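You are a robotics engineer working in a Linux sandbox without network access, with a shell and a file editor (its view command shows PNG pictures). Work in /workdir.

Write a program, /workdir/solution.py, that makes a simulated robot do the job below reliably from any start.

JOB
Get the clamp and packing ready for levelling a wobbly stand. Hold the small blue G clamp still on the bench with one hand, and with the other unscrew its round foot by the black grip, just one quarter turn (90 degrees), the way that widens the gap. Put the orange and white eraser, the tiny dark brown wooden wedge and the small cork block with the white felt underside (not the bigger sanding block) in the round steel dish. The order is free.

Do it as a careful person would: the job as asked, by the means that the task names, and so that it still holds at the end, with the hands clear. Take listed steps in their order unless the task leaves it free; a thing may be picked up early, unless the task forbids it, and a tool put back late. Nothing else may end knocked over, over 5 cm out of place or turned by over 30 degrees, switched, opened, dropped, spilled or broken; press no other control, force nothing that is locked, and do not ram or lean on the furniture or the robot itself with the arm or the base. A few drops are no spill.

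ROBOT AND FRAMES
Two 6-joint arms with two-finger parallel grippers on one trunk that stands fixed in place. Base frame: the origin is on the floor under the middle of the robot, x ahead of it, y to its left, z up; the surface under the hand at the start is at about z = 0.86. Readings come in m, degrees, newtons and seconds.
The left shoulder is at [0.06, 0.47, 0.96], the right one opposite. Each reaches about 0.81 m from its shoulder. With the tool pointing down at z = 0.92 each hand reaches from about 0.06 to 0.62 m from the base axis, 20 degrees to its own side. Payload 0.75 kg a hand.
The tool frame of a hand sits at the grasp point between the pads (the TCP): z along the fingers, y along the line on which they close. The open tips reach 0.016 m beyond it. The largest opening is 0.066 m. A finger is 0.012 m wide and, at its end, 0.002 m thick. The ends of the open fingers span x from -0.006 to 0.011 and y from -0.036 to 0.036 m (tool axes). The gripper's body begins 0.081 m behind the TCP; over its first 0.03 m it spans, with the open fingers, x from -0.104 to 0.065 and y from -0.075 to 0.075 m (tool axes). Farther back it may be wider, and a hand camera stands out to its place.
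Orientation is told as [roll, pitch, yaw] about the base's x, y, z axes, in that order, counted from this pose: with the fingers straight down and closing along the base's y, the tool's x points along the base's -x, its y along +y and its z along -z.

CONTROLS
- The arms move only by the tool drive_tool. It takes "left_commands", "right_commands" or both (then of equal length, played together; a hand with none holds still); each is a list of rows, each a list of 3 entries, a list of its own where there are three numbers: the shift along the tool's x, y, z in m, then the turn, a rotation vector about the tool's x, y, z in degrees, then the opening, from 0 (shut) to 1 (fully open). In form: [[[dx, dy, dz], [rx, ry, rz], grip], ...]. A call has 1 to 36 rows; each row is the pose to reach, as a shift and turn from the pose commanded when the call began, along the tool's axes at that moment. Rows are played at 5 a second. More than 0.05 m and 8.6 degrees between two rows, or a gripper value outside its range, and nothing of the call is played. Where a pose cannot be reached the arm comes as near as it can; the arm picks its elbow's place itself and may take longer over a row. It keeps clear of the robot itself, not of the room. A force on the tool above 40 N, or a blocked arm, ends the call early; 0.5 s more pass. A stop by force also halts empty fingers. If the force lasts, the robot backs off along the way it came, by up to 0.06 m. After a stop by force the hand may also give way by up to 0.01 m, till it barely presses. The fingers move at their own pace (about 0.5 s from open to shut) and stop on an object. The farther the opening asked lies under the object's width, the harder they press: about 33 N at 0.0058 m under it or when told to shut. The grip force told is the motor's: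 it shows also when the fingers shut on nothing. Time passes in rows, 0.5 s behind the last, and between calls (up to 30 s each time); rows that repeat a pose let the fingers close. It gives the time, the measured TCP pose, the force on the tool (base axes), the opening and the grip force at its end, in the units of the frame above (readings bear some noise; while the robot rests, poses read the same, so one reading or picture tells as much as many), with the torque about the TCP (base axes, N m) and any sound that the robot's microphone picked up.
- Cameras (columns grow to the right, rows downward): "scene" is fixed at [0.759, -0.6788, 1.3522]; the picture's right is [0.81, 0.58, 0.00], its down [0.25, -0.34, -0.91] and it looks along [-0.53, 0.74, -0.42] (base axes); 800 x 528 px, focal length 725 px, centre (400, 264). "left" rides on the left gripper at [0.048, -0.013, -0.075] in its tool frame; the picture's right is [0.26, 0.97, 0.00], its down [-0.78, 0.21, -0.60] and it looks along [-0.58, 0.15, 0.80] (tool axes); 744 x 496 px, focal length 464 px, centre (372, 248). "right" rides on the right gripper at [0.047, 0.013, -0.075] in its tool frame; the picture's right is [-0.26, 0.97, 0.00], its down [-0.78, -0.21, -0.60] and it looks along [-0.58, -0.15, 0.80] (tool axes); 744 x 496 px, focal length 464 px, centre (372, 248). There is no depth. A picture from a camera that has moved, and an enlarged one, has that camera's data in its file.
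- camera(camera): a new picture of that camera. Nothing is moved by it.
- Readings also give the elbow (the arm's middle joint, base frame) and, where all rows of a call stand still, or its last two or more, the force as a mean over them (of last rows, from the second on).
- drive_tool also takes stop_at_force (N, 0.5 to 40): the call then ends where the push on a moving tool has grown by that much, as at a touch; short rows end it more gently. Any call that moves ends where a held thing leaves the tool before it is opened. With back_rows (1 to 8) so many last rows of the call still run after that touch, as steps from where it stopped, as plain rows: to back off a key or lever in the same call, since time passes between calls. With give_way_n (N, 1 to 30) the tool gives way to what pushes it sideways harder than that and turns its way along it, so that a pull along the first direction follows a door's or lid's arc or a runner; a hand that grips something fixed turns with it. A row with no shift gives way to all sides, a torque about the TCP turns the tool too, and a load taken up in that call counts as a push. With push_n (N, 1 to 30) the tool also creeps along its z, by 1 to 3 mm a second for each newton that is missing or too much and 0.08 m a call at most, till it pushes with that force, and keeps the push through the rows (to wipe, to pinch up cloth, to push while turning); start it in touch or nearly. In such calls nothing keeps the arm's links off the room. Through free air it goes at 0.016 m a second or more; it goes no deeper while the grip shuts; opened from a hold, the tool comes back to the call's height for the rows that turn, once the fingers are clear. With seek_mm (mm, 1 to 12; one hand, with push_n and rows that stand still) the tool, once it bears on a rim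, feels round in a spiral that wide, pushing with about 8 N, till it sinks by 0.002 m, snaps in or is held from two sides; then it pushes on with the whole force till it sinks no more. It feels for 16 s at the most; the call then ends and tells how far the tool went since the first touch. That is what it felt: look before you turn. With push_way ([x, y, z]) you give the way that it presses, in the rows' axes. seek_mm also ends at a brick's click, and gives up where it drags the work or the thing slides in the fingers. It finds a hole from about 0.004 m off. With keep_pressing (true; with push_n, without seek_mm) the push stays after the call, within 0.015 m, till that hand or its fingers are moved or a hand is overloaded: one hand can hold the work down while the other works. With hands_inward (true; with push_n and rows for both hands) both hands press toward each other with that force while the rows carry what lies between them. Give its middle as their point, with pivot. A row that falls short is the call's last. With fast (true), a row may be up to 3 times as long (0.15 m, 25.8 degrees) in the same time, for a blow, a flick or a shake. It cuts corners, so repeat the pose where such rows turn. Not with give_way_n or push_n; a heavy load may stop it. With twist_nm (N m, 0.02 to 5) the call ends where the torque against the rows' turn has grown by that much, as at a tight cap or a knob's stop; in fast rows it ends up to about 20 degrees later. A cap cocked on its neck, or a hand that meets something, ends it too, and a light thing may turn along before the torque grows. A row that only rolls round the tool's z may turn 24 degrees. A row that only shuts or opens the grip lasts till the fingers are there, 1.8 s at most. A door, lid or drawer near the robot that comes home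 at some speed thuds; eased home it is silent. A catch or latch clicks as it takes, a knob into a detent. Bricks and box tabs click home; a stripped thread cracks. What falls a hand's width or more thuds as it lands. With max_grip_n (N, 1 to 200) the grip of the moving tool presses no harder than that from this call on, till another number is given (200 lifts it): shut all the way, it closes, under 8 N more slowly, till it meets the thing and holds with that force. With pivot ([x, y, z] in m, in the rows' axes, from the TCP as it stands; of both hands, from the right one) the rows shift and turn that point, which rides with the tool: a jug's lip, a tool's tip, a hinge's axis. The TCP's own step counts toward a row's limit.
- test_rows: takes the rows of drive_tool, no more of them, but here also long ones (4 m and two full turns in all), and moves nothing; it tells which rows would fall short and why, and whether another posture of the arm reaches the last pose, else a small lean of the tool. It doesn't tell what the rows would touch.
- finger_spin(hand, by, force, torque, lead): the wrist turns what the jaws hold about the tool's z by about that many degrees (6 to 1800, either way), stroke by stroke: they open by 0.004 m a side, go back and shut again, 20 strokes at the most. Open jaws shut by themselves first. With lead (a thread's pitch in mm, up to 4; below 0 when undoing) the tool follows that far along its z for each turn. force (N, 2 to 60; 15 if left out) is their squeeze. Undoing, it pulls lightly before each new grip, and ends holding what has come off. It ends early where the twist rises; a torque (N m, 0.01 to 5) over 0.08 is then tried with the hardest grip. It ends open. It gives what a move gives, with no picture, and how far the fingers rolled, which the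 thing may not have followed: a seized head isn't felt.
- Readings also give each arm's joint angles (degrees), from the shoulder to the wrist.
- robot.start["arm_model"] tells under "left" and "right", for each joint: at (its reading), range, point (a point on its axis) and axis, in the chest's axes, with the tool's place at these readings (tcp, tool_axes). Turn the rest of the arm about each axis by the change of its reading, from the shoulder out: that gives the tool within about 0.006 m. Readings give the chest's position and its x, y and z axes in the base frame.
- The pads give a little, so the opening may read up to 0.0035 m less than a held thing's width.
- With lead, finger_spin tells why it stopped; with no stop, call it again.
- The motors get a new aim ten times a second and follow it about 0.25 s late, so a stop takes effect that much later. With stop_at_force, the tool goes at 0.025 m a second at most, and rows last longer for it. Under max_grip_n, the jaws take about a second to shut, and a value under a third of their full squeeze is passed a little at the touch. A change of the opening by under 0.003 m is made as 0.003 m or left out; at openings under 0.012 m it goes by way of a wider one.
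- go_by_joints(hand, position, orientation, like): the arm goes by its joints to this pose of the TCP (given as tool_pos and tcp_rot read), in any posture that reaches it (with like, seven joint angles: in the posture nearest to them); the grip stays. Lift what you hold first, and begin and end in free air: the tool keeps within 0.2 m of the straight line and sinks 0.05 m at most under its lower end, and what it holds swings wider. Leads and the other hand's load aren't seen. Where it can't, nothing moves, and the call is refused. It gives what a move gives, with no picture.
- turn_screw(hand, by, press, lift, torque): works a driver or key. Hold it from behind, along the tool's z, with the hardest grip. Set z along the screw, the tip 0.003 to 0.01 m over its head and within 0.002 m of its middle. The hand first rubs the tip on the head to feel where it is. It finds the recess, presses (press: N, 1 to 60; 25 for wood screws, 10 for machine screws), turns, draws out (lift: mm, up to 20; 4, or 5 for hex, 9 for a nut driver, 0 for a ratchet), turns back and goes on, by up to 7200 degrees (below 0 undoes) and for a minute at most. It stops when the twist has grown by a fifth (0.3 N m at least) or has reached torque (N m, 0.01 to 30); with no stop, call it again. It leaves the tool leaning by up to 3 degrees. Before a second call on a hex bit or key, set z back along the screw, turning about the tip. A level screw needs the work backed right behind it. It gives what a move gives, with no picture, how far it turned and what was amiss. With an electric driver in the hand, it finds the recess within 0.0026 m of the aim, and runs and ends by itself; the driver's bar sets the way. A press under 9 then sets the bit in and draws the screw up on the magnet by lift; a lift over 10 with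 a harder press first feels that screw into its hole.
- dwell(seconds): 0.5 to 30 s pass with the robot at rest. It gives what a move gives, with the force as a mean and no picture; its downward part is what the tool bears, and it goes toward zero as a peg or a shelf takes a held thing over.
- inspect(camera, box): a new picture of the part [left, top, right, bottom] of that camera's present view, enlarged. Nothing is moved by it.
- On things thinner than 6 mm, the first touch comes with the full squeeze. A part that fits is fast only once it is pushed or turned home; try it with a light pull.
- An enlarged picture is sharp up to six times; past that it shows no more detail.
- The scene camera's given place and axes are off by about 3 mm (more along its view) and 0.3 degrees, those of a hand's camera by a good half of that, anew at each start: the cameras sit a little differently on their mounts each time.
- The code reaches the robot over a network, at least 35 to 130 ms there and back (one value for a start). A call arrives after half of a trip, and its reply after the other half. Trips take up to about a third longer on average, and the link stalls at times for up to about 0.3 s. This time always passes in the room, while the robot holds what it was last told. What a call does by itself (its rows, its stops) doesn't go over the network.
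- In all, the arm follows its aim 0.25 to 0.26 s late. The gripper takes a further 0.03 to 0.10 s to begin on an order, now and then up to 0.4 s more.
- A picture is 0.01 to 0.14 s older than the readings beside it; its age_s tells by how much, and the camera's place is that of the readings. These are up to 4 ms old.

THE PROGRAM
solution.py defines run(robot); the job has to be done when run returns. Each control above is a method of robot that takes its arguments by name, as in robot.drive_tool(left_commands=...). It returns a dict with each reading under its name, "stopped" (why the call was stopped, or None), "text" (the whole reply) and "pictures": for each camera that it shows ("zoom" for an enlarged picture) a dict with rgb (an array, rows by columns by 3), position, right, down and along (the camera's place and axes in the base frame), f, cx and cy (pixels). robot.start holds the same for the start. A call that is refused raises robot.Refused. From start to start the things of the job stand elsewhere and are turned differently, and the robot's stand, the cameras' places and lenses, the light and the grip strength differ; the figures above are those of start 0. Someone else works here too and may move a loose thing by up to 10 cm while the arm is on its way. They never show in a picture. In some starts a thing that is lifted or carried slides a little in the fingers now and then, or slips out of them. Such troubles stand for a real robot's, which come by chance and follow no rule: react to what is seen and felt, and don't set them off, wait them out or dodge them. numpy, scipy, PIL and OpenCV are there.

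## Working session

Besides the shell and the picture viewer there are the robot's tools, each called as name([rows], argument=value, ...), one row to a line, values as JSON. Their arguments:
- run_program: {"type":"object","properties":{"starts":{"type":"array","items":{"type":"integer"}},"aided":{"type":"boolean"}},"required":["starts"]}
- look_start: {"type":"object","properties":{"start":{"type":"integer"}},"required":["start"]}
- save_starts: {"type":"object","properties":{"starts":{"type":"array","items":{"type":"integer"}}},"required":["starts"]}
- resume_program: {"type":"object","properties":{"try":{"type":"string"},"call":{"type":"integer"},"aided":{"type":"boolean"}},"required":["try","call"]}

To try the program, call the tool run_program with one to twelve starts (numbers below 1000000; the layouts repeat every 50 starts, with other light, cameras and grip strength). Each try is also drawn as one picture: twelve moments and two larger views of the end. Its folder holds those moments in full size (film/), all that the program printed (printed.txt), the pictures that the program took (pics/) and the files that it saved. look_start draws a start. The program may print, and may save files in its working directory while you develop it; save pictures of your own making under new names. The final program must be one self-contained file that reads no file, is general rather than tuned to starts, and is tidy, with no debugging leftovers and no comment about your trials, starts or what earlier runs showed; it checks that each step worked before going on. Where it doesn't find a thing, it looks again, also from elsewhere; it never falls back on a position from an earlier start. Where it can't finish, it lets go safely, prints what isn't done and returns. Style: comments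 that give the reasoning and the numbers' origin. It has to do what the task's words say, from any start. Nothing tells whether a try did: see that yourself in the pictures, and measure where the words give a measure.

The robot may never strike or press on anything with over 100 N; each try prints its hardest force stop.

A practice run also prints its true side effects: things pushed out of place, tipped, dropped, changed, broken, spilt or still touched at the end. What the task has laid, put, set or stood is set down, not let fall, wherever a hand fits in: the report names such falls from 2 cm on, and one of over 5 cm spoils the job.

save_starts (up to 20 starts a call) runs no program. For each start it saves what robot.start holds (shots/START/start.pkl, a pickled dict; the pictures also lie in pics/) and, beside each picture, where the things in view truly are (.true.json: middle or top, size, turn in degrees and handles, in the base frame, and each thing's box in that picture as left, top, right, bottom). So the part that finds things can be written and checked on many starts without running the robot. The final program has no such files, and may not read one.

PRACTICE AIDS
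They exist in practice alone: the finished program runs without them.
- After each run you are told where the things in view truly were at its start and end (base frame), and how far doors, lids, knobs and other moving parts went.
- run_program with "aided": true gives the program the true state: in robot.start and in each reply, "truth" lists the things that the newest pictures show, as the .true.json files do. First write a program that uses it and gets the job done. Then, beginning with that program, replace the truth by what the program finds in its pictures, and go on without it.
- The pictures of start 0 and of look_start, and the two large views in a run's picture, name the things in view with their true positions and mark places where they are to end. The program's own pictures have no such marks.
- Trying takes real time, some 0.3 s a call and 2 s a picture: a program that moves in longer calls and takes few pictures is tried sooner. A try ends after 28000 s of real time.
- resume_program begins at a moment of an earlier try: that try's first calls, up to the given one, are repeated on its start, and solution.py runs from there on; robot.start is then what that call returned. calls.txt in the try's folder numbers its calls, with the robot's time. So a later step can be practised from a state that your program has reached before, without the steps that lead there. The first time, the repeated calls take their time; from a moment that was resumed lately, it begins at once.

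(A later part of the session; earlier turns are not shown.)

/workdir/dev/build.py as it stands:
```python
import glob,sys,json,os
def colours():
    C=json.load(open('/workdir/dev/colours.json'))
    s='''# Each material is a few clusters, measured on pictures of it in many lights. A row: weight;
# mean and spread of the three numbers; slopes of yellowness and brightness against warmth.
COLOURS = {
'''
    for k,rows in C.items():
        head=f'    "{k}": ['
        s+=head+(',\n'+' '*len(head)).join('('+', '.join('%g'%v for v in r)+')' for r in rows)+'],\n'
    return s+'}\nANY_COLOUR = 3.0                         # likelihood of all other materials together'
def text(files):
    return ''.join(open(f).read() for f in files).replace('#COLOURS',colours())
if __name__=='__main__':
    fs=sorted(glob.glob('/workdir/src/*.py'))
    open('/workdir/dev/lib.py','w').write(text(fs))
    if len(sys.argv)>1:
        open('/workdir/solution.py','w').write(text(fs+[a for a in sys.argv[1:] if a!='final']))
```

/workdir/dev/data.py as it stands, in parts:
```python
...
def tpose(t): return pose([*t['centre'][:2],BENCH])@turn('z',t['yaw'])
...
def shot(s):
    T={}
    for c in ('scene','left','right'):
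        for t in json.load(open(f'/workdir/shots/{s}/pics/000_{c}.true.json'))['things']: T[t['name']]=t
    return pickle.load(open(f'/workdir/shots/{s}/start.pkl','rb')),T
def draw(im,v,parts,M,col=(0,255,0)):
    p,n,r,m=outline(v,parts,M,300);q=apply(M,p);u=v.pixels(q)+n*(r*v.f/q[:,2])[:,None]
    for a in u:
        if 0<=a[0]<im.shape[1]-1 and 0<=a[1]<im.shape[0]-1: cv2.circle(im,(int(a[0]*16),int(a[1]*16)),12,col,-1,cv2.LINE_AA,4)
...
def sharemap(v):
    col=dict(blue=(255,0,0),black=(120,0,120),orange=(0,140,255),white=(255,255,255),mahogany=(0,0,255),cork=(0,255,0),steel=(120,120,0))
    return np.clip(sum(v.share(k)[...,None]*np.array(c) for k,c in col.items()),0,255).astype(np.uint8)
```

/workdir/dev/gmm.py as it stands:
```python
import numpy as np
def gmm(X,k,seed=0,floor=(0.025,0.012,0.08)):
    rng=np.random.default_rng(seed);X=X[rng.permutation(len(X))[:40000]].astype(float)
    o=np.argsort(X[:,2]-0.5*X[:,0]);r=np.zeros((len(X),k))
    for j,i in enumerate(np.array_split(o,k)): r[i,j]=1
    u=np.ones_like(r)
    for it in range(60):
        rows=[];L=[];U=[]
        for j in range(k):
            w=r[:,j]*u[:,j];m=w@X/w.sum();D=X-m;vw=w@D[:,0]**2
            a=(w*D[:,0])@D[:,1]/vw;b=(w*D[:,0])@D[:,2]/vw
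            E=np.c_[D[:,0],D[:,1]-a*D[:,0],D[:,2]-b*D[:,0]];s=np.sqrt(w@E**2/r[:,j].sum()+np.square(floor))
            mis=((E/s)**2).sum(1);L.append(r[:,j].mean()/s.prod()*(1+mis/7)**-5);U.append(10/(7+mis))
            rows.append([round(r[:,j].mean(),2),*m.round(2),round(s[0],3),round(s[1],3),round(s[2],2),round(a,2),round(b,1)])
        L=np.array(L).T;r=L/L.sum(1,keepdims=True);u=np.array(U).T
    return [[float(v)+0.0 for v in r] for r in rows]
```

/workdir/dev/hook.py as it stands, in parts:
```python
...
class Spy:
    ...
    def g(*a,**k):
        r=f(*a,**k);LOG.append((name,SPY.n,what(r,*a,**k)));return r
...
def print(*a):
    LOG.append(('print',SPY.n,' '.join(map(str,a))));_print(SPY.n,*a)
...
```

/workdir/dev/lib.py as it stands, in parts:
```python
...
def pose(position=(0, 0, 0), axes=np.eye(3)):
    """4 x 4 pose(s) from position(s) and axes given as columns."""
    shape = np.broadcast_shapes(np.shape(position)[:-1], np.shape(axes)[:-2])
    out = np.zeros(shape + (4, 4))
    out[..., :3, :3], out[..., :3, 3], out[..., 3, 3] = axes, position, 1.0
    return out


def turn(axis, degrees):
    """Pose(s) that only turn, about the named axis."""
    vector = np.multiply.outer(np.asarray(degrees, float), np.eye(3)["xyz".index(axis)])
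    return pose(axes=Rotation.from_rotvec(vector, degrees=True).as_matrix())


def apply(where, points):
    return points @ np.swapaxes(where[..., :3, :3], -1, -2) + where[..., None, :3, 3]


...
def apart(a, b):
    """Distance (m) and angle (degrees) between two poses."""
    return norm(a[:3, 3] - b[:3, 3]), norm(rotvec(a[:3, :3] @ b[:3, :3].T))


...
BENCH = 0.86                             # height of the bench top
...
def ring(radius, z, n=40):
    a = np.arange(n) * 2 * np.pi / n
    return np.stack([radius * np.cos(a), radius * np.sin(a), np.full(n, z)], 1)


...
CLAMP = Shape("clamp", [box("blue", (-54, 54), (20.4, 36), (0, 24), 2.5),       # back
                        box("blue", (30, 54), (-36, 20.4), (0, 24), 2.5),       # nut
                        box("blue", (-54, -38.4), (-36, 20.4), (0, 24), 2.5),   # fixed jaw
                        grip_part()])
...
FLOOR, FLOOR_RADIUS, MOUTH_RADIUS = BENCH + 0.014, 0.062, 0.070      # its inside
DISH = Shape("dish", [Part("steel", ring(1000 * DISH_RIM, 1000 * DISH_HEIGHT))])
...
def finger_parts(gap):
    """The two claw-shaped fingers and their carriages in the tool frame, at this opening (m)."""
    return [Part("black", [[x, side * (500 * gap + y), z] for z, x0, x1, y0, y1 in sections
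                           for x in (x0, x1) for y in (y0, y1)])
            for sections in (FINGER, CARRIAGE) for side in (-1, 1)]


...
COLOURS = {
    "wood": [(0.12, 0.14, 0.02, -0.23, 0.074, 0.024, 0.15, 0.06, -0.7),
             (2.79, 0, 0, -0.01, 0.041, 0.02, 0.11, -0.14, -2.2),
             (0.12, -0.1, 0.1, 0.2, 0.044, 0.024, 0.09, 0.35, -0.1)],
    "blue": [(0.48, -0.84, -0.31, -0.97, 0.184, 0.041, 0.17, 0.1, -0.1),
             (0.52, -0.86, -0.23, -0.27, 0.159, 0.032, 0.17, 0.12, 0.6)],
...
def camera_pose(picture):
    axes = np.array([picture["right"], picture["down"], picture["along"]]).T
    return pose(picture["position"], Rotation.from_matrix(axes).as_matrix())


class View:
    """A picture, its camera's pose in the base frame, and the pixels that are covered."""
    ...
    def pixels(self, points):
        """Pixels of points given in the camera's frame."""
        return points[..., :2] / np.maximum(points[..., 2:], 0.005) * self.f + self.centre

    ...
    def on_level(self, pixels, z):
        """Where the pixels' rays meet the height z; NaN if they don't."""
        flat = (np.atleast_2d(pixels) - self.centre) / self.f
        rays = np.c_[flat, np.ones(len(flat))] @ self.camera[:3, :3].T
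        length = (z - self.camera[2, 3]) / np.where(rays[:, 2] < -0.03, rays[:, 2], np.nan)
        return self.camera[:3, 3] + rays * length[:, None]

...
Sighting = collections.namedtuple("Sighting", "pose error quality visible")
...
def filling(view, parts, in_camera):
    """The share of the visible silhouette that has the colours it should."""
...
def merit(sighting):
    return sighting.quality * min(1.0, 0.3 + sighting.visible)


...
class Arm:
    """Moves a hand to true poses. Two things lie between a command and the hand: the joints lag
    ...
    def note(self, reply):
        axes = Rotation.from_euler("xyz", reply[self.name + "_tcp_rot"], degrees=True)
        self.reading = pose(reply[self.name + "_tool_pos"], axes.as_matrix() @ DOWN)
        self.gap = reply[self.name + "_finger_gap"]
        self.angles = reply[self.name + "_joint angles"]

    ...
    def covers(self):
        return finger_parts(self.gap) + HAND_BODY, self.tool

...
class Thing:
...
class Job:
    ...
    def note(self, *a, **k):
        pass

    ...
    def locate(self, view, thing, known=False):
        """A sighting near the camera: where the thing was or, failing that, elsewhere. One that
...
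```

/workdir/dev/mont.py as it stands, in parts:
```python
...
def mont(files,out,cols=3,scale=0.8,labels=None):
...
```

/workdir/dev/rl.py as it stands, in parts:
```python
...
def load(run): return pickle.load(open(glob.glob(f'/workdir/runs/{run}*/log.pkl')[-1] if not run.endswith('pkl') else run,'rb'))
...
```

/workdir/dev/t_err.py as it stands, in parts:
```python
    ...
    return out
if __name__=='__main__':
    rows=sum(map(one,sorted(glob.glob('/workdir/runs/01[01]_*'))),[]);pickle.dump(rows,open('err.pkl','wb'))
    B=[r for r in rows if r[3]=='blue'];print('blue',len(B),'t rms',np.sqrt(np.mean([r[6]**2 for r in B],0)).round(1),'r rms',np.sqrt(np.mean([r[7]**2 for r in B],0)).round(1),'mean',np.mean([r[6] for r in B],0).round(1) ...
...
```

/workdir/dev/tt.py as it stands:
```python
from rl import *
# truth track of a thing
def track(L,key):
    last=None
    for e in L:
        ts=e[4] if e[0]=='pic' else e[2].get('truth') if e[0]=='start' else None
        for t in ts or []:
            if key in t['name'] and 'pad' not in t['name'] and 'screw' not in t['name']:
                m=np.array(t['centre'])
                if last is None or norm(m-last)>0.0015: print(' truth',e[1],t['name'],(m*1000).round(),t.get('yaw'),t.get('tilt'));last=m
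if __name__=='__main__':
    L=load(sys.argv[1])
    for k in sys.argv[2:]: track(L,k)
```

View /workdir/v/a.jpg

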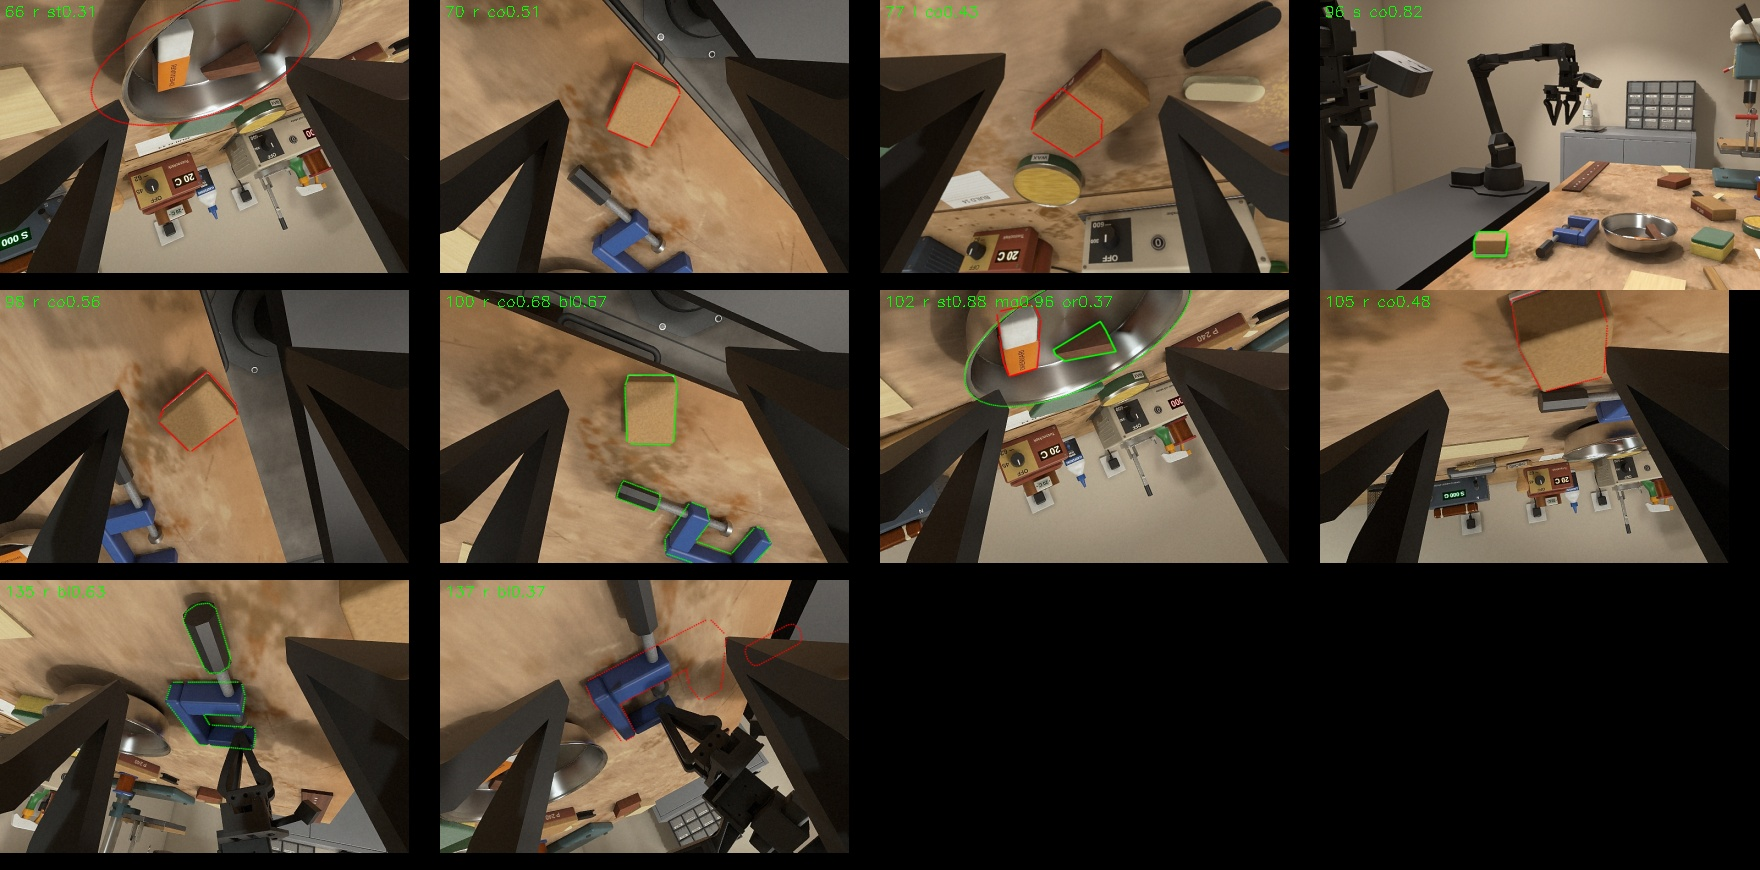

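```bash
cd /workdir/dev && cat > replay.py <<'E'
from t_moved import *
def views(L,want=lambda e:True):
    """(pic entry, view, first sight entries) in order, with the bench colours as in the run"""
    st=L[0][2]
    class R: start=st
    arms={h:Arm(R,h) for h in('left','right')};woods=[]
    View(st['pictures']['scene'],woods,[a.covers() for a in arms.values()])
    S=collections.defaultdict(list)
    for e in L:
        if e[0]=='sight': S[e[1]].append(e[2])
    for e in L:
        if e[0]=='call':
            for a in arms.values(): a.note(e[4])
        if e[0]=='follow': arms[e[2]['arm']].error=e[2]['error']
        if e[0]=='pic':
            p=pic(e)
            if e[2]=='scene': v=View(p,woods,[a.covers() for a in arms.values()])
            else:
                a=arms[e[2]];o=arms['left' if e[2]=='right' else 'right'];a.reading=camera_pose(p)@inv(a.mount)
                if S[e[1]]: a.error=inv(a.reading)@S[e[1]][0]['pivot']
                v=View(p,a.woods,[(finger_parts(a.gap),a.tool),o.covers()],a.tool,a.mount)
            if want(e): yield e,v,S[e[1]]
E
python - <<'E'
from replay import *
ims=[];labs=[]
for run,ns in(('011_start12',(70,98,105,77)),('011_start16',(83,86,105,107))):
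    L=load(run)
    if '16' in run: ns=[e[1] for e in L if e[0]=='pic' and 78<e[1]<108 and 'look_over' in e[5]][:4]
    for e,v,S in views(L,lambda e:e[1] in ns):
        s=Sighting(*S[0]['s']);im=bgr(pic(e));M=inv(v.camera)@v.pivot@inv(s.error)@inv(v.pivot)@s.pose;parts=MAT[S[0]['mat']].parts
        draw(im,v,parts,M);ims+=[im,sharemap(v)];labs+=['%d q%.2f v%.2f fill%.2f'%(e[1],s.quality,s.visible,filling(v,parts,M)),'']
mont(ims,'/workdir/v/a.jpg',4,0.55,labs);print(labs)
E
```

```text
['70 q0.51 v1.00 fill0.90', '', '77 q0.41 v1.00 fill0.86', '', '98 q0.29 v1.00 fill0.84', '', '105 q0.09 v0.89 fill0.68', '', '85 q0.55 v0.86 fill0.39', '', '89 q0.56 v0.95 fill0.41', '', '107 q0.49 v0.89 fill0.39', '']
```

View /workdir/v/a.jpg

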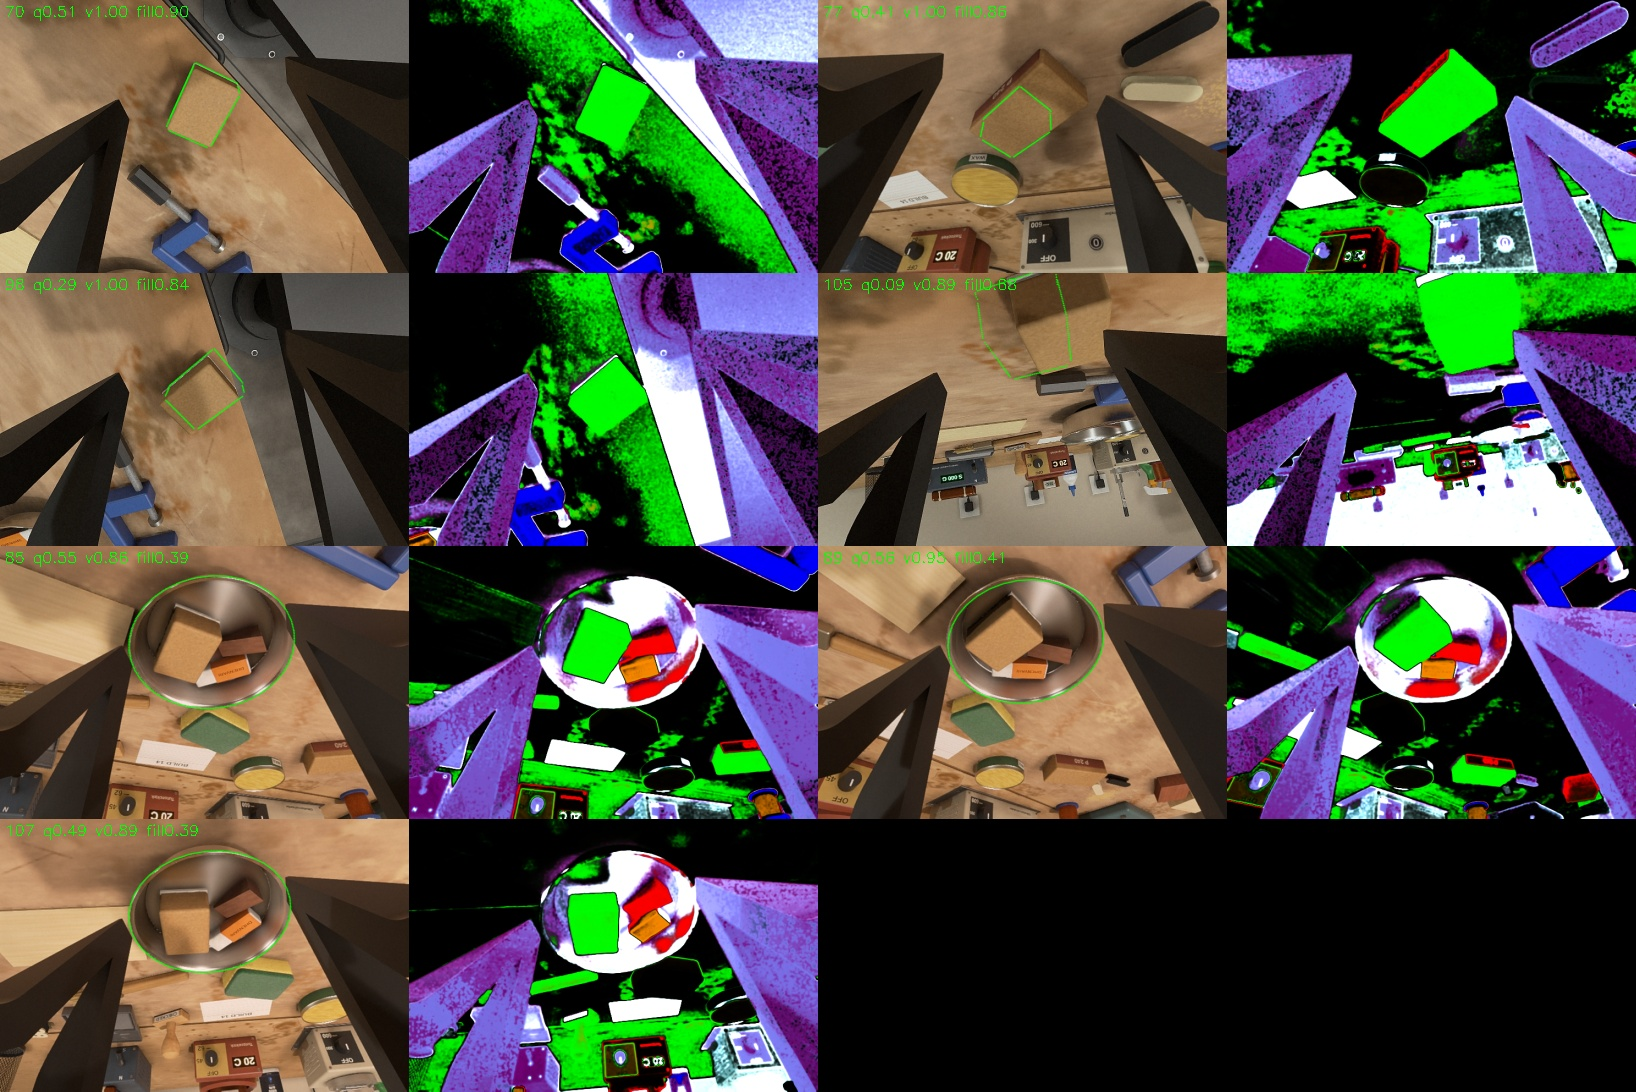

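```bash
cd /workdir/dev && sed -n '/^COLOURS/,/^ANY/p' lib.py; cat col1.py | head -60; python - <<'E'
from replay import *
L=load('011_start12')
pts={70:dict(top=(370,200),side=(400,135),strip=(470,270),strip2=(300,60),bench=(150,100),stain=(250,270),stain2=(260,190)),98:dict(top=(370,210),strip=(440,330),bench=(100,150),stain=(260,150)),105:dict(top=(450,140),side=(440,30),strip=(150,50),strip2=(650,50),bench=(150,180)),77:dict(top=(380,220),side=(480,170),bench=(250,100))}
for e,v,S in views(L,lambda e:e[1] in pts):
    print(e[1],{k:v.colours[y-8:y+8,x-8:x+8].mean((0,1)).round(2).tolist() for k,(x,y) in pts[e[1]].items()})
E
```

```text
COLOURS = {
    "wood": [(0.12, 0.14, 0.02, -0.23, 0.074, 0.024, 0.15, 0.06, -0.7),
             (2.79, 0, 0, -0.01, 0.041, 0.02, 0.11, -0.14, -2.2),
             (0.12, -0.1, 0.1, 0.2, 0.044, 0.024, 0.09, 0.35, -0.1)],
    "blue": [(0.48, -0.84, -0.31, -0.97, 0.184, 0.041, 0.17, 0.1, -0.1),
             (0.52, -0.86, -0.23, -0.27, 0.159, 0.032, 0.17, 0.12, 0.6)],
    "black": [(1, -0.19, -0.06, -1.09, 0.164, 0.029, 0.26, 0.08, -1)],
    "orange": [(1, 0.74, 0.13, -0.35, 0.225, 0.074, 0.2, 0.19, -1.2)],
    "white": [(1, -0.33, -0.03, 0.26, 0.064, 0.021, 0.14, -0.05, -2.6)],
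    "mahogany": [(0.42, 0.42, -0.16, -1.18, 0.119, 0.034, 0.13, 0.08, -1.3),
                 (0.58, 0.09, -0.16, -0.35, 0.062, 0.029, 0.11, 0.03, -1.6)],
    "cork": [(0.53, 0.43, 0.12, -0.73, 0.124, 0.033, 0.17, 0.18, -1.5),
             (0.47, 0.17, 0.07, -0.12, 0.053, 0.025, 0.12, 0.21, -1.8)],
    "steel": [(1, -0.27, -0.03, -0.32, 0.077, 0.025, 0.24, 0.13, -3.2)],
}
ANY_COLOUR = 3.0                         # likelihood of all other materials together
import sys,glob;sys.path.insert(0,'dev')
from col0 import *
def feat(rgb):
    l=np.log(cv2.GaussianBlur(rgb.astype(np.float32),(0,0),1.0)+8)
    return np.stack([l[...,0]-l[...,1],l[...,1]-l[...,2],l.mean(-1)],-1)
S={}
pics=[]
for f in sorted(glob.glob('runs/005*/log.pkl')):
    for e in pickle.load(open(f,'rb')):
        if e[0]=='start': T={t['name']:t for t in e[1]['truth']}
        if e[0]=='zoom': pics.append((e[2]['pictures']['zoom'],T,0.005))
for s in range(35):
    pics.append((pickle.load(open(f'shots/{s}/start.pkl','rb'))['pictures']['scene'],truth(s),0.004))
for p,T,er in pics:
    c=camof(p);F=feat(p['rgb']);H,W=F.shape[:2]
    u,v=np.meshgrid(np.arange(W),np.arange(H));d=np.stack([(u-c['c'][0])/c['f'],(v-c['c'][1])/c['f'],u*0+1.],-1)@c['R'].T
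    X=c['t']+d*((0.86-c['t'][2])/d[...,2:]);cc=T['small G clamp']['centre']
    bench=(d[...,2]<0)&(X[...,0]>cc[0]-0.08)&(X[...,0]<cc[0]+0.18)&(np.abs(X[...,1]-cc[1]-0.03)<0.36)
    ms={}
    for n,ps in M.items():
        for cl,V in ps+([('x',np.r_[ring(75,42),ring(64,0)])] if 'dish' in n else []):
            Wd=place(T[n],V);z=((Wd-c['t'])@c['R'])[:,2].mean();k=int(er*c['f']/z)*2+1
            m=np.zeros((H,W),np.uint8);cv2.fillConvexPoly(m,cv2.convexHull(proj(c,Wd).astype(np.int32)),1)
            bench&=cv2.dilate(m,np.ones((2*k,2*k)))==0
            if cl!='x': ms[cl]=ms.get(cl,0)|cv2.erode(m,cv2.getStructuringElement(cv2.MORPH_ELLIPSE,(k,k)))
    if bench.sum()<1000: continue
    ref=np.median(F[bench],0);ms['bench']=bench
    S.setdefault('ref',[]).append(ref[None])
    for cl,m in ms.items():
        x=F[m>0]
        if len(x): S.setdefault(cl,[]).append(x[np.random.randint(len(x),size=1500 if cl=='bench' else min(len(x),200))]-ref)
S={k:np.concatenate(v) for k,v in S.items()}
print(S['ref'].mean(0),S['ref'].std(0));del S['ref']
col=dict(bench=(128,128,128),blue=(255,0,0),black=(255,0,255),orange=(0,140,255),white=(255,255,255),wedge=(0,0,255),cork=(0,255,0),steel=(255,255,0))
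im=np.zeros((800,1800,3),np.uint8)
for k in ['bench']+[k for k in S if k!='bench']:
    x=S[k];print(k,np.percentile(x,[5,50,95],axis=0).T.round(2).tolist())
    for (px,py) in ((300+x[:,0]*600,500-x[:,1]*450),(1400+x[:,2]*250,500-(x[:,1]-x[:,0])*600)):
        ok=(px>0)&(px<1799)&(py>0)&(py<799);im[py[ok].astype(int),px[ok].astype(int)]=col[k]
cv2.imwrite('v/a.png',im)
from gmm import gmm
A=np.array([[1,1,0],[-1,1,0],[0,0,1.]]);C={}
for k,n,nm in (('bench',3,'wood'),('blue',2,'blue'),('black',1,'black'),('orange',1,'orange'),('white',1,'white'),('wedge',2,'mahogany'),('cork',2,'cork'),('steel',1,'steel')):
    x=S[k]@A.T
    if k=='orange': x=x[x[:,0]>0.4]
    if k=='white': x=x[x[:,0]<-0.15]
    if k=='wedge': x=x[x[:,1]<-0.07]
    if k=='blue': x=x[x[:,0]<-0.35]
    if k=='cork': x=x[x[:,0]>0.08]
    if k=='black': x=x[x[:,2]<-0.4]
    C[nm]=gmm(x,n)
C['wood']=[[r[0]*3]+r[1:] for r in C['wood']]
json.dump(C,open('dev/colours.json','w'))
70 {'top': [0.14000000059604645, 0.07999999821186066, 0.019999999552965164], 'side': [0.12999999523162842, 0.029999999329447746, -0.3100000023841858], 'strip': [0.14000000059604645, 0.019999999552965164, 0.019999999552965164], 'strip2': [0.20999999344348907, 0.03999999910593033, -0.12999999523162842], 'bench': [0.03999999910593033, 0.0, -0.15000000596046448], 'stain': [0.029999999329447746, 0.009999999776482582, -0.1599999964237213], 'stain2': [0.23999999463558197, 0.05999999865889549, -0.4399999976158142]}
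77 {'top': [0.20000000298023224, 0.10999999940395355, -0.15000000596046448], 'side': [0.4000000059604645, 0.12999999523162842, -0.6200000047683716], 'bench': [-0.029999999329447746, -0.009999999776482582, 0.05999999865889549]}
98 {'top': [0.15000000596046448, 0.07999999821186066, -0.11999999731779099], 'strip': [0.1599999964237213, 0.019999999552965164, -0.03999999910593033], 'bench': [-0.029999999329447746, 0.009999999776482582, 0.07999999821186066], 'stain': [0.2199999988079071, 0.03999999910593033, -0.3400000035762787]}
105 {'top': [0.1899999976158142, 0.10000000149011612, -0.09000000357627869], 'side': [0.38999998569488525, 0.12999999523162842, -0.8100000023841858], 'strip': [0.23999999463558197, 0.05999999865889549, -0.36000001430511475], 'strip2': [0.1599999964237213, 0.03999999910593033, -0.07000000029802322], 'bench': [-0.009999999776482582, 0.0, 0.0]}
```

```bash
cd /workdir/dev && cat gmm.py; python - <<'E'
from replay import *
L=load('011_start12');e=[e for e in L if e[0]=='pic' and e[1]==70][0];print(e[4][:3]);print([t['name'] for t in e[4]])
print(json.load(open('/workdir/shots/3/pics/000_scene.true.json'))['things'][0])
E
```

```text
import numpy as np
def gmm(X,k,seed=0,floor=(0.025,0.012,0.08)):
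    rng=np.random.default_rng(seed);X=X[rng.permutation(len(X))[:40000]].astype(float)
    o=np.argsort(X[:,2]-0.5*X[:,0]);r=np.zeros((len(X),k))
    for j,i in enumerate(np.array_split(o,k)): r[i,j]=1
    u=np.ones_like(r)
    for it in range(60):
        rows=[];L=[];U=[]
        for j in range(k):
            w=r[:,j]*u[:,j];m=w@X/w.sum();D=X-m;vw=w@D[:,0]**2
            a=(w*D[:,0])@D[:,1]/vw;b=(w*D[:,0])@D[:,2]/vw
            E=np.c_[D[:,0],D[:,1]-a*D[:,0],D[:,2]-b*D[:,0]];s=np.sqrt(w@E**2/r[:,j].sum()+np.square(floor))
            mis=((E/s)**2).sum(1);L.append(r[:,j].mean()/s.prod()*(1+mis/7)**-5);U.append(10/(7+mis))
            rows.append([round(r[:,j].mean(),2),*m.round(2),round(s[0],3),round(s[1],3),round(s[2],2),round(a,2),round(b,1)])
        L=np.array(L).T;r=L/L.sum(1,keepdims=True);u=np.array(U).T
    return [[float(v)+0.0 for v in r] for r in rows]
[{'name': 'small G clamp', 'centre': [0.42, 0.095, 0.872], 'size': [0.108, 0.072, 0.024], 'yaw': -93.0, 'tilt': 0, 'foot_top_z': [0.86, 0.884]}, {'name': 'small G clamp screw', 'centre': [0.39, 0.0, 0.872], 'handles': [[0.389, -0.02, 0.872]], 'moves': 'turns', 'axis': [-0.05, -1.0, 0.0], 'pivot': [0.395, 0.098, 0.872], 'now': 0.0, 'shut_open': [-4320.0, 2880.0]}, {'name': 'eraser', 'centre': [0.554, 0.054, 0.88], 'size': [0.062, 0.022, 0.012], 'yaw': -178.0, 'tilt': 0, 'foot_top_z': [0.874, 0.886]}]
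['small G clamp', 'small G clamp screw', 'eraser', 'steel parts dish', 'mahogany wedge', 'felt-faced cork rubbing block', 'small G clamp pad', 'slotted rosewood fingerboard', 'middle bench drawer', 'maple headstock veneer', 'mahogany block', 'black pickup bobbin']
{'name': 'small G clamp', 'centre': [0.402, -0.006, 0.872], 'size': [0.108, 0.072, 0.024], 'yaw': -57.0, 'tilt': 0, 'foot_top_z': [0.86, 0.884], 'box': [340, 325, 441, 383]}
```

```bash
cd /workdir/dev && cat > col2.py <<'E'
from replay import *
from multiprocessing import Pool
rng=np.random.default_rng(0)
def truepose(t): return pose([*t['centre'][:2],t['foot_top_z'][0]])@turn('z',t['yaw'])
def masks(v,T,er):
    H,W=v.covered.shape;lab=np.zeros((H,W),np.uint8);mats=['', 'x']+[m for m in COLOURS];C=inv(v.camera)
    def fill(pts,val,clip=None,grow=0):
        q=apply(C,pts)
        if q[:,2].min()<0.01: 
            q=q[q[:,2]>0.01]
            if len(q)<3: return
        m=np.zeros((H,W),np.uint8);h=cv2.convexHull(np.clip(v.pixels(q),-3e4,3e4).astype(np.int32));cv2.fillConvexPoly(m,h,1)
        if grow: cv2.polylines(m,[h],True,1,int(min(2*grow*v.f/q[:,2].mean(),100))+1)
        if clip is not None: m&=clip
        lab[m>0]=val;return m
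    ven=T.get('maple headstock veneer');x0=ven['centre'][0] if ven else 0.595
    yy,xx=np.mgrid[:H,:W];P=v.on_level(np.c_[xx.ravel(),yy.ravel()],BENCH).reshape(H,W,3)
    lab[(P[...,0]>x0-0.335)&(P[...,0]<x0+0.03)&(P[...,1]>-0.42)&(P[...,1]<0.42)&(norm(P-v.camera[:3,3],axis=-1)<(0.45 if er<0.0035 else 2))]=mats.index('wood')
    for n,t in T.items():
        if 'size' in t and t.get('foot_top_z',[0,0])[1]>0.86:
            s=np.array(t['size'])/2
            if n=='small G clamp': fill(apply(truepose(t),CLAMP.corners),1,grow=0.005)
            elif n=='steel parts dish': fill(apply(truepose(t),np.r_[ring(.075,.042),ring(.066,0)]),1,grow=0.004)
            else: fill(apply(pose(t['centre'])@turn('z',t.get('yaw') or 0),np.array(list(itertools.product(*zip(-s,s))))),1,grow=0.006)
    near=sorted([n for n in SH if n in T],key=lambda n:-norm(np.array(T[n]['centre'])-v.camera[:3,3])-(n=='steel parts dish'));mouth=None
    for n in near:
        t=T[n];sh=SH[n];w=truepose(t);far=norm(np.array(t['centre'])-v.camera[:3,3])>(0.36 if er<0.0035 else 2)
        indish=abs(t['foot_top_z'][0]-FLOOR)<0.002
        if sh is DISH: mouth=fill(apply(w,ring(.075,.042)),1 if far else mats.index('steel'));continue
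        ok=not far and t['tilt']<2 and (indish or abs(t['foot_top_z'][0]-BENCH)<0.002) and abs(np.ptp(t['foot_top_z'])-np.ptp(sh.corners[:,2]))<0.002
        if not ok:
            fill(np.array(t['centre'])+0.04*np.array(list(itertools.product((-1,1),repeat=3))),1);continue
        for p in sorted(sh.parts,key=lambda p:-apply(C@w,p.corners)[:,2].mean()):
            fill(apply(w,p.corners),mats.index(p.material),mouth if indish else None)
    lab[cv2.dilate(v.covered,np.ones((15,15)))>0]=1
    out={};soft=cv2.GaussianBlur(v.colours,(0,0),1.0)
    for m in COLOURS:
        k=int(er*v.f/(0.2 if er<0.0035 else 0.9))*2+1
        a=cv2.erode(np.uint8(lab==mats.index(m)),cv2.getStructuringElement(cv2.MORPH_ELLIPSE,(k,k)));x=soft[a>0]
        if len(x)>20: out[m]=x[rng.integers(len(x),size=600 if m=='wood' else min(len(x),150))]
    return out,lab
def one(d):
    L=pickle.load(open(d+'/log.pkl','rb'));out=[];T={t['name']:t for t in L[0][2]['truth']}
    for e,v,S in views(L):
        T.update({t['name']:t for t in e[4]})
        if e[2]=='scene' or 'in_hand' in e[5]: continue
        c=[(merit(Sighting(*s['s'])),i) for i,s in enumerate(S) if s['by'] in('locate','<listcomp>','search') and s['mat']==S[0]['mat']]
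        if not c or max(c)[0]<0.48: continue
        s=S[max(c)[1]];g=Sighting(*s['s']);t=T[NAME[s['mat']]];w=truepose(t)
        if norm((g.pose-w)[:2,3])>0.03 or t['tilt']>1 or abs(t['foot_top_z'][0]-BENCH)>0.002 or g.pose[2,2]<0.99: continue
        if s['mat']=='steel': w=pose(w[:3,3],g.pose[:3,:3])
        if s['mat']=='cork' and w[:2,0]@g.pose[:2,0]<0: w=w@turn('z',180)
        if apart(w,g.pose)[1]>12: continue
        v.camera=w@inv(g.pose)@v.pivot@g.error@inv(v.pivot)@v.camera
        out.append((d[14:],e[1],masks(v,T,0.003)[0]))
    return out
def scene(s):
    st,T=shot(s)
    class R: start=st
    v=View(st['pictures']['scene'],[],[Arm(R,h).covers() for h in('left','right')]);return [(f'shot_start{s}',0,masks(v,T,0.004)[0])]
if __name__=='__main__':
    with Pool(2) as p: rows=sum(p.map(one,sorted(glob.glob('/workdir/runs/009_*')+glob.glob('/workdir/runs/01[01]_*')))+p.map(scene,range(35)),[])
    pickle.dump(rows,open('samples.pkl','wb'));print(len(rows),{m:sum(m in r[2] for r in rows) for m in COLOURS})
    col=dict(wood=(128,128,128),blue=(255,0,0),black=(255,0,255),orange=(0,140,255),white=(255,255,255),mahogany=(0,0,255),cork=(0,255,0),steel=(255,255,0))
    im=np.zeros((700,1800,3),np.uint8)
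    for k in ['wood','steel','black','white','blue','orange','mahogany','cork']:
        x=np.concatenate([r[2][k] for r in rows if k in r[2]]);x=x[rng.permutation(len(x))[:30000 if k=='wood' else 6000]]
        for px,py in((400+x[:,0]*380,300-x[:,1]*900),(1300+x[:,0]*380,200-x[:,2]*250)):
            ok=(px>0)&(px<1799)&(py>0)&(py<699);im[py[ok].astype(int),px[ok].astype(int)]=col[k]
    cv2.imwrite('/workdir/v/a.png',im)
E
time python col2.py
```

```text
984 {'wood': 970, 'blue': 622, 'black': 467, 'orange': 412, 'white': 417, 'mahogany': 322, 'cork': 366, 'steel': 682}
real	1m36.725s
user	3m4.848s
sys	0m5.924s
```

View /workdir/v/a.png

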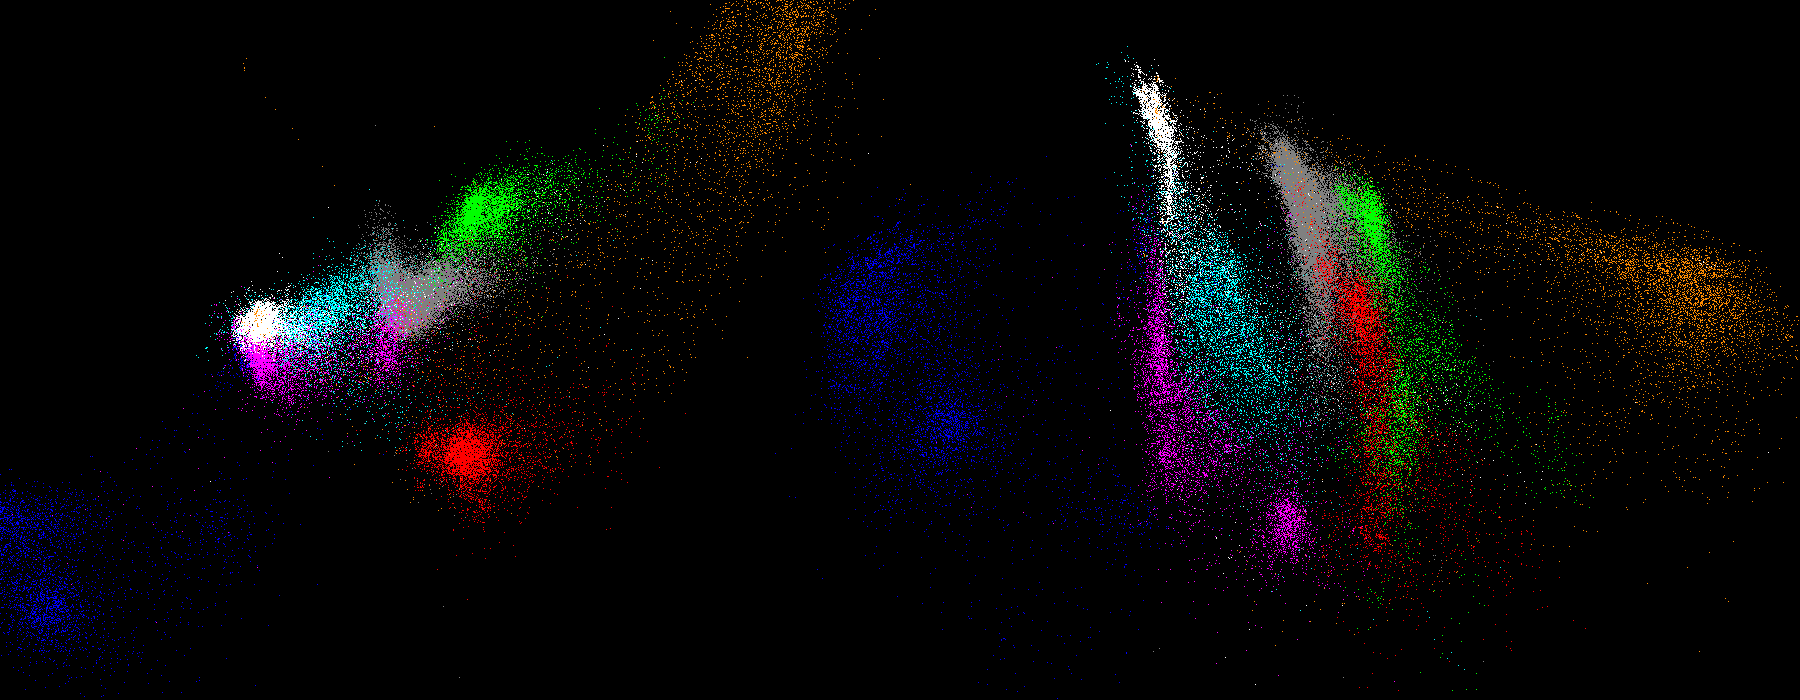

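```bash
cd /workdir/dev && cp colours.json colours_old.json && cat > col3.py <<'E'
import pickle,json,sys,numpy as np
from gmm import gmm
rows=pickle.load(open('samples.pkl','rb'));C={}
for k,n in(('wood',5),('blue',2),('black',2),('orange',3),('white',2),('mahogany',3),('cork',3),('steel',2)):
    x=np.concatenate([np.tile(r[2][k],(4 if r[0].startswith('shot') else 1,1)) for r in rows if k in r[2]])
    if k=='orange': x=x[x[:,0]>0.22]
    if k=='white': x=x[x[:,0]<-0.1]
    if k=='mahogany': x=x[x[:,1]<-0.07]
    if k=='blue': x=x[x[:,0]<-0.4]
    if k=='cork': x=x[(x[:,0]>0.05)&(x[:,0]<0.85)&(x[:,1]>0.01)]
    if k=='black': x=x[x[:,2]<-0.3]
    if k=='wood': x=x[(x[:,0]>-0.2)&(x[:,1]>-0.08)]
    if k=='steel': x=x[x[:,0]<0.02]
    C[k]=gmm(x,n,floor=(0.025,0.01,0.08));print(k,*C[k],sep='\n  ')
C['wood']=[[round(r[0]*3,2)]+r[1:] for r in C['wood']]
json.dump(C,open('colours.json','w'))
E
python col3.py
cat > t_loc.py <<'E'
from replay import *
import lib
from multiprocessing import Pool
if len(sys.argv)>2: lib.COLOURS.update(json.load(open(sys.argv[2])))
def one(d):
    L=pickle.load(open(d+'/log.pkl','rb'));out=[];T={t['name']:t for t in L[0][2]['truth']};J=Job.__new__(Job)
    for e,v,S in views(L):
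        T.update({t['name']:t for t in e[4]})
        if not S or S[0]['by']!='locate': continue
        m=S[0]['mat'];th=Thing(MAT[m],S[0]['guess']);J.dish=th if m=='steel' else Thing(DISH,tpose(T[NAME['steel']]))
        known='align' in e[5];t=T[NAME[m]];s=J.locate(v,th,known)
        out.append(dict(run=d[14:],n=e[1],m=m,known=known,g=norm(th.pose[:2,3]-t['centre'][:2]),up=t['foot_top_z'][0]>0.865,s=None if s is None else tuple(s),err=None if s is None else norm(s.pose[:2,3]-t['centre'][:2]),
           yaw=None if s is None or m=='steel' else abs((np.degrees(np.arctan2(*s.pose[1::-1,0]))-t['yaw']+90)%180-90)))
    return out
if __name__=='__main__':
    with Pool(2) as p: R=sum(p.map(one,sorted(glob.glob(f'/workdir/runs/{sys.argv[1]}_*')),1),[])
    pickle.dump(R,open('loc.pkl','wb'))
    for known in(False,True):
      for m in NAME:
        A=[r for r in R if r['m']==m and r['known']==known and r['g']<0.03 and not r['up']];F=[r for r in A if r['s']]
        if F: print('align' if known else 'over',m,len(A),'missed',len(A)-len(F),'quality',np.percentile([r['s'][2] for r in F],[0,5,25,50]).round(2),'err',np.percentile([r['err']*1000 for r in F],[50,90,100]).round(1))
    print('missed',[(r['run'][2:].replace('start',''),r['n'],r['m'][:2]) for r in R if r['g']<0.03 and not r['s']])
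    print('wrong',[(r['run'][2:].replace('start',''),r['n'],r['m'][:2],int(r['err']*1000),int(r['yaw'] or 0),round(r['s'][2],2)) for r in R if r['s'] and (r['err']>0.025 or (r['yaw'] or 0)>10)])
    print('moved: found',sum(r['g']>=0.03 and bool(r['s']) for r in R),'of',sum(r['g']>=0.03 for r in R))
E
cd .. && python dev/build.py && cd dev && time python t_loc.py '01[01]' colours_old.json; python t_loc.py '01[01]'
```

```text
wood
  [0.0, 0.05, -0.01, -0.55, 0.063, 0.019, 0.18, 0.23, 7.0]
  [0.01, 0.17, 0.03, -0.26, 0.095, 0.024, 0.19, 0.14, -1.8]
  [0.17, 0.12, 0.02, -0.1, 0.074, 0.02, 0.15, 0.11, -1.2]
  [0.06, 0.06, 0.0, -0.42, 0.052, 0.018, 0.23, 0.23, -2.0]
  [0.77, 0.0, 0.0, -0.02, 0.045, 0.02, 0.13, -0.14, -2.8]
blue
  [0.46, -0.89, -0.32, -0.93, 0.159, 0.046, 0.23, 0.13, -0.1]
  [0.54, -1.07, -0.24, -0.4, 0.123, 0.024, 0.18, -0.04, 0.6]
black
  [0.37, -0.05, -0.05, -1.21, 0.086, 0.028, 0.24, 0.16, -0.9]
  [0.63, -0.34, -0.07, -0.79, 0.06, 0.022, 0.22, -0.1, -2.3]
orange
  [0.11, 0.88, 0.07, -0.9, 0.227, 0.054, 0.22, 0.43, 0.0]
  [0.31, 1.02, 0.26, -0.5, 0.133, 0.036, 0.14, 0.69, -0.2]
  [0.58, 0.84, 0.26, -0.24, 0.257, 0.044, 0.11, 0.56, -0.4]
white
  [0.17, -0.25, -0.03, -0.28, 0.08, 0.021, 0.29, 0.01, 0.4]
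  [0.83, -0.36, -0.03, 0.25, 0.045, 0.017, 0.15, 0.0, -3.4]
mahogany
  [0.13, 0.4, -0.16, -1.16, 0.122, 0.032, 0.16, 0.07, -1.2]
  [0.21, 0.21, -0.18, -1.17, 0.067, 0.031, 0.23, -0.03, 0.1]
  [0.66, 0.16, -0.17, -0.51, 0.067, 0.024, 0.16, -0.03, -2.4]
cork
  [0.11, 0.49, 0.13, -0.8, 0.122, 0.031, 0.15, 0.23, -1.2]
  [0.3, 0.29, 0.1, -0.8, 0.067, 0.025, 0.23, 0.19, 1.3]
  [0.59, 0.19, 0.09, -0.13, 0.05, 0.02, 0.13, 0.29, -2.2]
steel
  [0.11, -0.12, -0.05, -0.6, 0.074, 0.047, 0.22, 0.01, -1.1]
  [0.89, -0.23, -0.02, -0.43, 0.091, 0.024, 0.23, 0.15, -2.1]
over blue 29 missed 0 quality [0.75 0.78 0.84 0.88] err [ 6.2 10.9 12.7]
over orange 29 missed 0 quality [0.8  0.81 0.84 0.89] err [4.  8.8 9.8]
over mahogany 31 missed 0 quality [0.78 0.9  0.98 0.99] err [ 5.9  8.5 12.1]
over cork 33 missed 7 quality [0.6  0.63 0.79 0.83] err [ 7.4 13.2 17.4]
over steel 157 missed 23 quality [0.61 0.64 0.72 0.83] err [ 4.2  8.1 15.9]
align blue 343 missed 4 quality [0.45 0.52 0.66 0.73] err [ 6.6 11.7 19.4]
align orange 45 missed 0 quality [0.43 0.45 0.66 0.77] err [ 3.5  8.4 16.9]
align mahogany 51 missed 0 quality [0.84 0.87 0.97 0.98] err [ 4.5 11.  13.4]
align cork 44 missed 1 quality [0.54 0.65 0.8  0.92] err [ 5.3 10.4 23.7]
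align steel 82 missed 4 quality [0.51 0.59 0.86 0.91] err [ 5.  11.4 33.3]
missed [('0_1', 117, 'bl'), ('0_1', 165, 'bl'), ('0_13', 30, 'st'), ('0_13', 154, 'st'), ('0_13', 164, 'st'), ('0_15', 70, 'st'), ('0_2', 188, 'st'), ('0_20', 167, 'st'), ('0_20', 171, 'st'), ('1_12', 66, 'st'), ('1_12', 70, 'co'), ('1_12', 74, 'co'), ('1_12', 98, 'co'), ('1_12', 105, 'co'), ('1_12', 137, 'bl'), ('1_12', 189, 'bl'), ('1_12', 247, 'st'), ('1_12', 249, 'st'), ('1_12', 255, 'co'), ('1_12', 259, 'co'), ('1_12', 283, 'co'), ('1_12', 297, 'co'), ('1_14', 91, 'st'), ('1_16', 85, 'st'), ('1_16', 89, 'st'), ('1_16', 107, 'st'), ('1_16', 117, 'st'), ('1_16', 129, 'st'), ('1_16', 139, 'st'), ('1_16', 153, 'st'), ('1_16', 159, 'st'), ('1_16', 175, 'st'), ('1_16', 185, 'st'), ('1_16', 197, 'st'), ('1_16', 205, 'st'), ('1_6', 206, 'st'), ('1_7', 80, 'st'), ('1_7', 213, 'st'), ('1_7', 217, 'st')]
wrong [('1_7', 68, 'st', 32, 0, np.float64(0.51)), ('1_7', 74, 'st', 33, 0, np.float64(0.54))]
moved: found 15 of 31
over blue 29 missed 0 quality [0.69 0.72 0.8  0.82] err [ 6.5 11.6 13.3]
over orange 29 missed 0 quality [0.77 0.78 0.83 0.88] err [4.6 8.9 9.8]
over mahogany 31 missed 0 quality [0.78 0.89 0.97 0.99] err [ 5.7  8.3 12.6]
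over cork 33 missed 0 quality [0.64 0.66 0.77 0.81] err [ 8.8 13.6 17.8]
over steel 157 missed 8 quality [0.61 0.65 0.76 0.86] err [ 4.2  7.4 16.3]
align blue 343 missed 3 quality [0.48 0.52 0.66 0.73] err [ 6.6 11.7 19.5]
align orange 45 missed 1 quality [0.43 0.46 0.67 0.79] err [ 3.8  7.6 16.4]
align mahogany 51 missed 0 quality [0.76 0.83 0.96 0.97] err [ 4.4 10.2 13.7]
align cork 44 missed 1 quality [0.62 0.67 0.81 0.92] err [ 5.5 10.7 23.9]
align steel 82 missed 4 quality [0.43 0.61 0.83 0.9 ] err [ 5.  10.8 34. ]
missed [('0_1', 165, 'bl'), ('0_2', 188, 'st'), ('0_20', 167, 'st'), ('1_12', 66, 'st'), ('1_12', 105, 'co'), ('1_12', 137, 'bl'), ('1_12', 189, 'bl'), ('1_12', 247, 'st'), ('1_12', 249, 'st'), ('1_12', 253, 'st'), ('1_16', 107, 'st'), ('1_16', 159, 'st'), ('1_16', 197, 'st'), ('1_6', 206, 'st'), ('1_7', 31, 'st'), ('1_7', 40, 'or'), ('1_7', 80, 'st')]
wrong [('1_7', 68, 'st', 30, 0, np.float64(0.52)), ('1_7', 74, 'st', 34, 0, np.float64(0.46))]
moved: found 15 of 31
real	1m16.789s
user	2m24.906s
sys	0m2.424s
```

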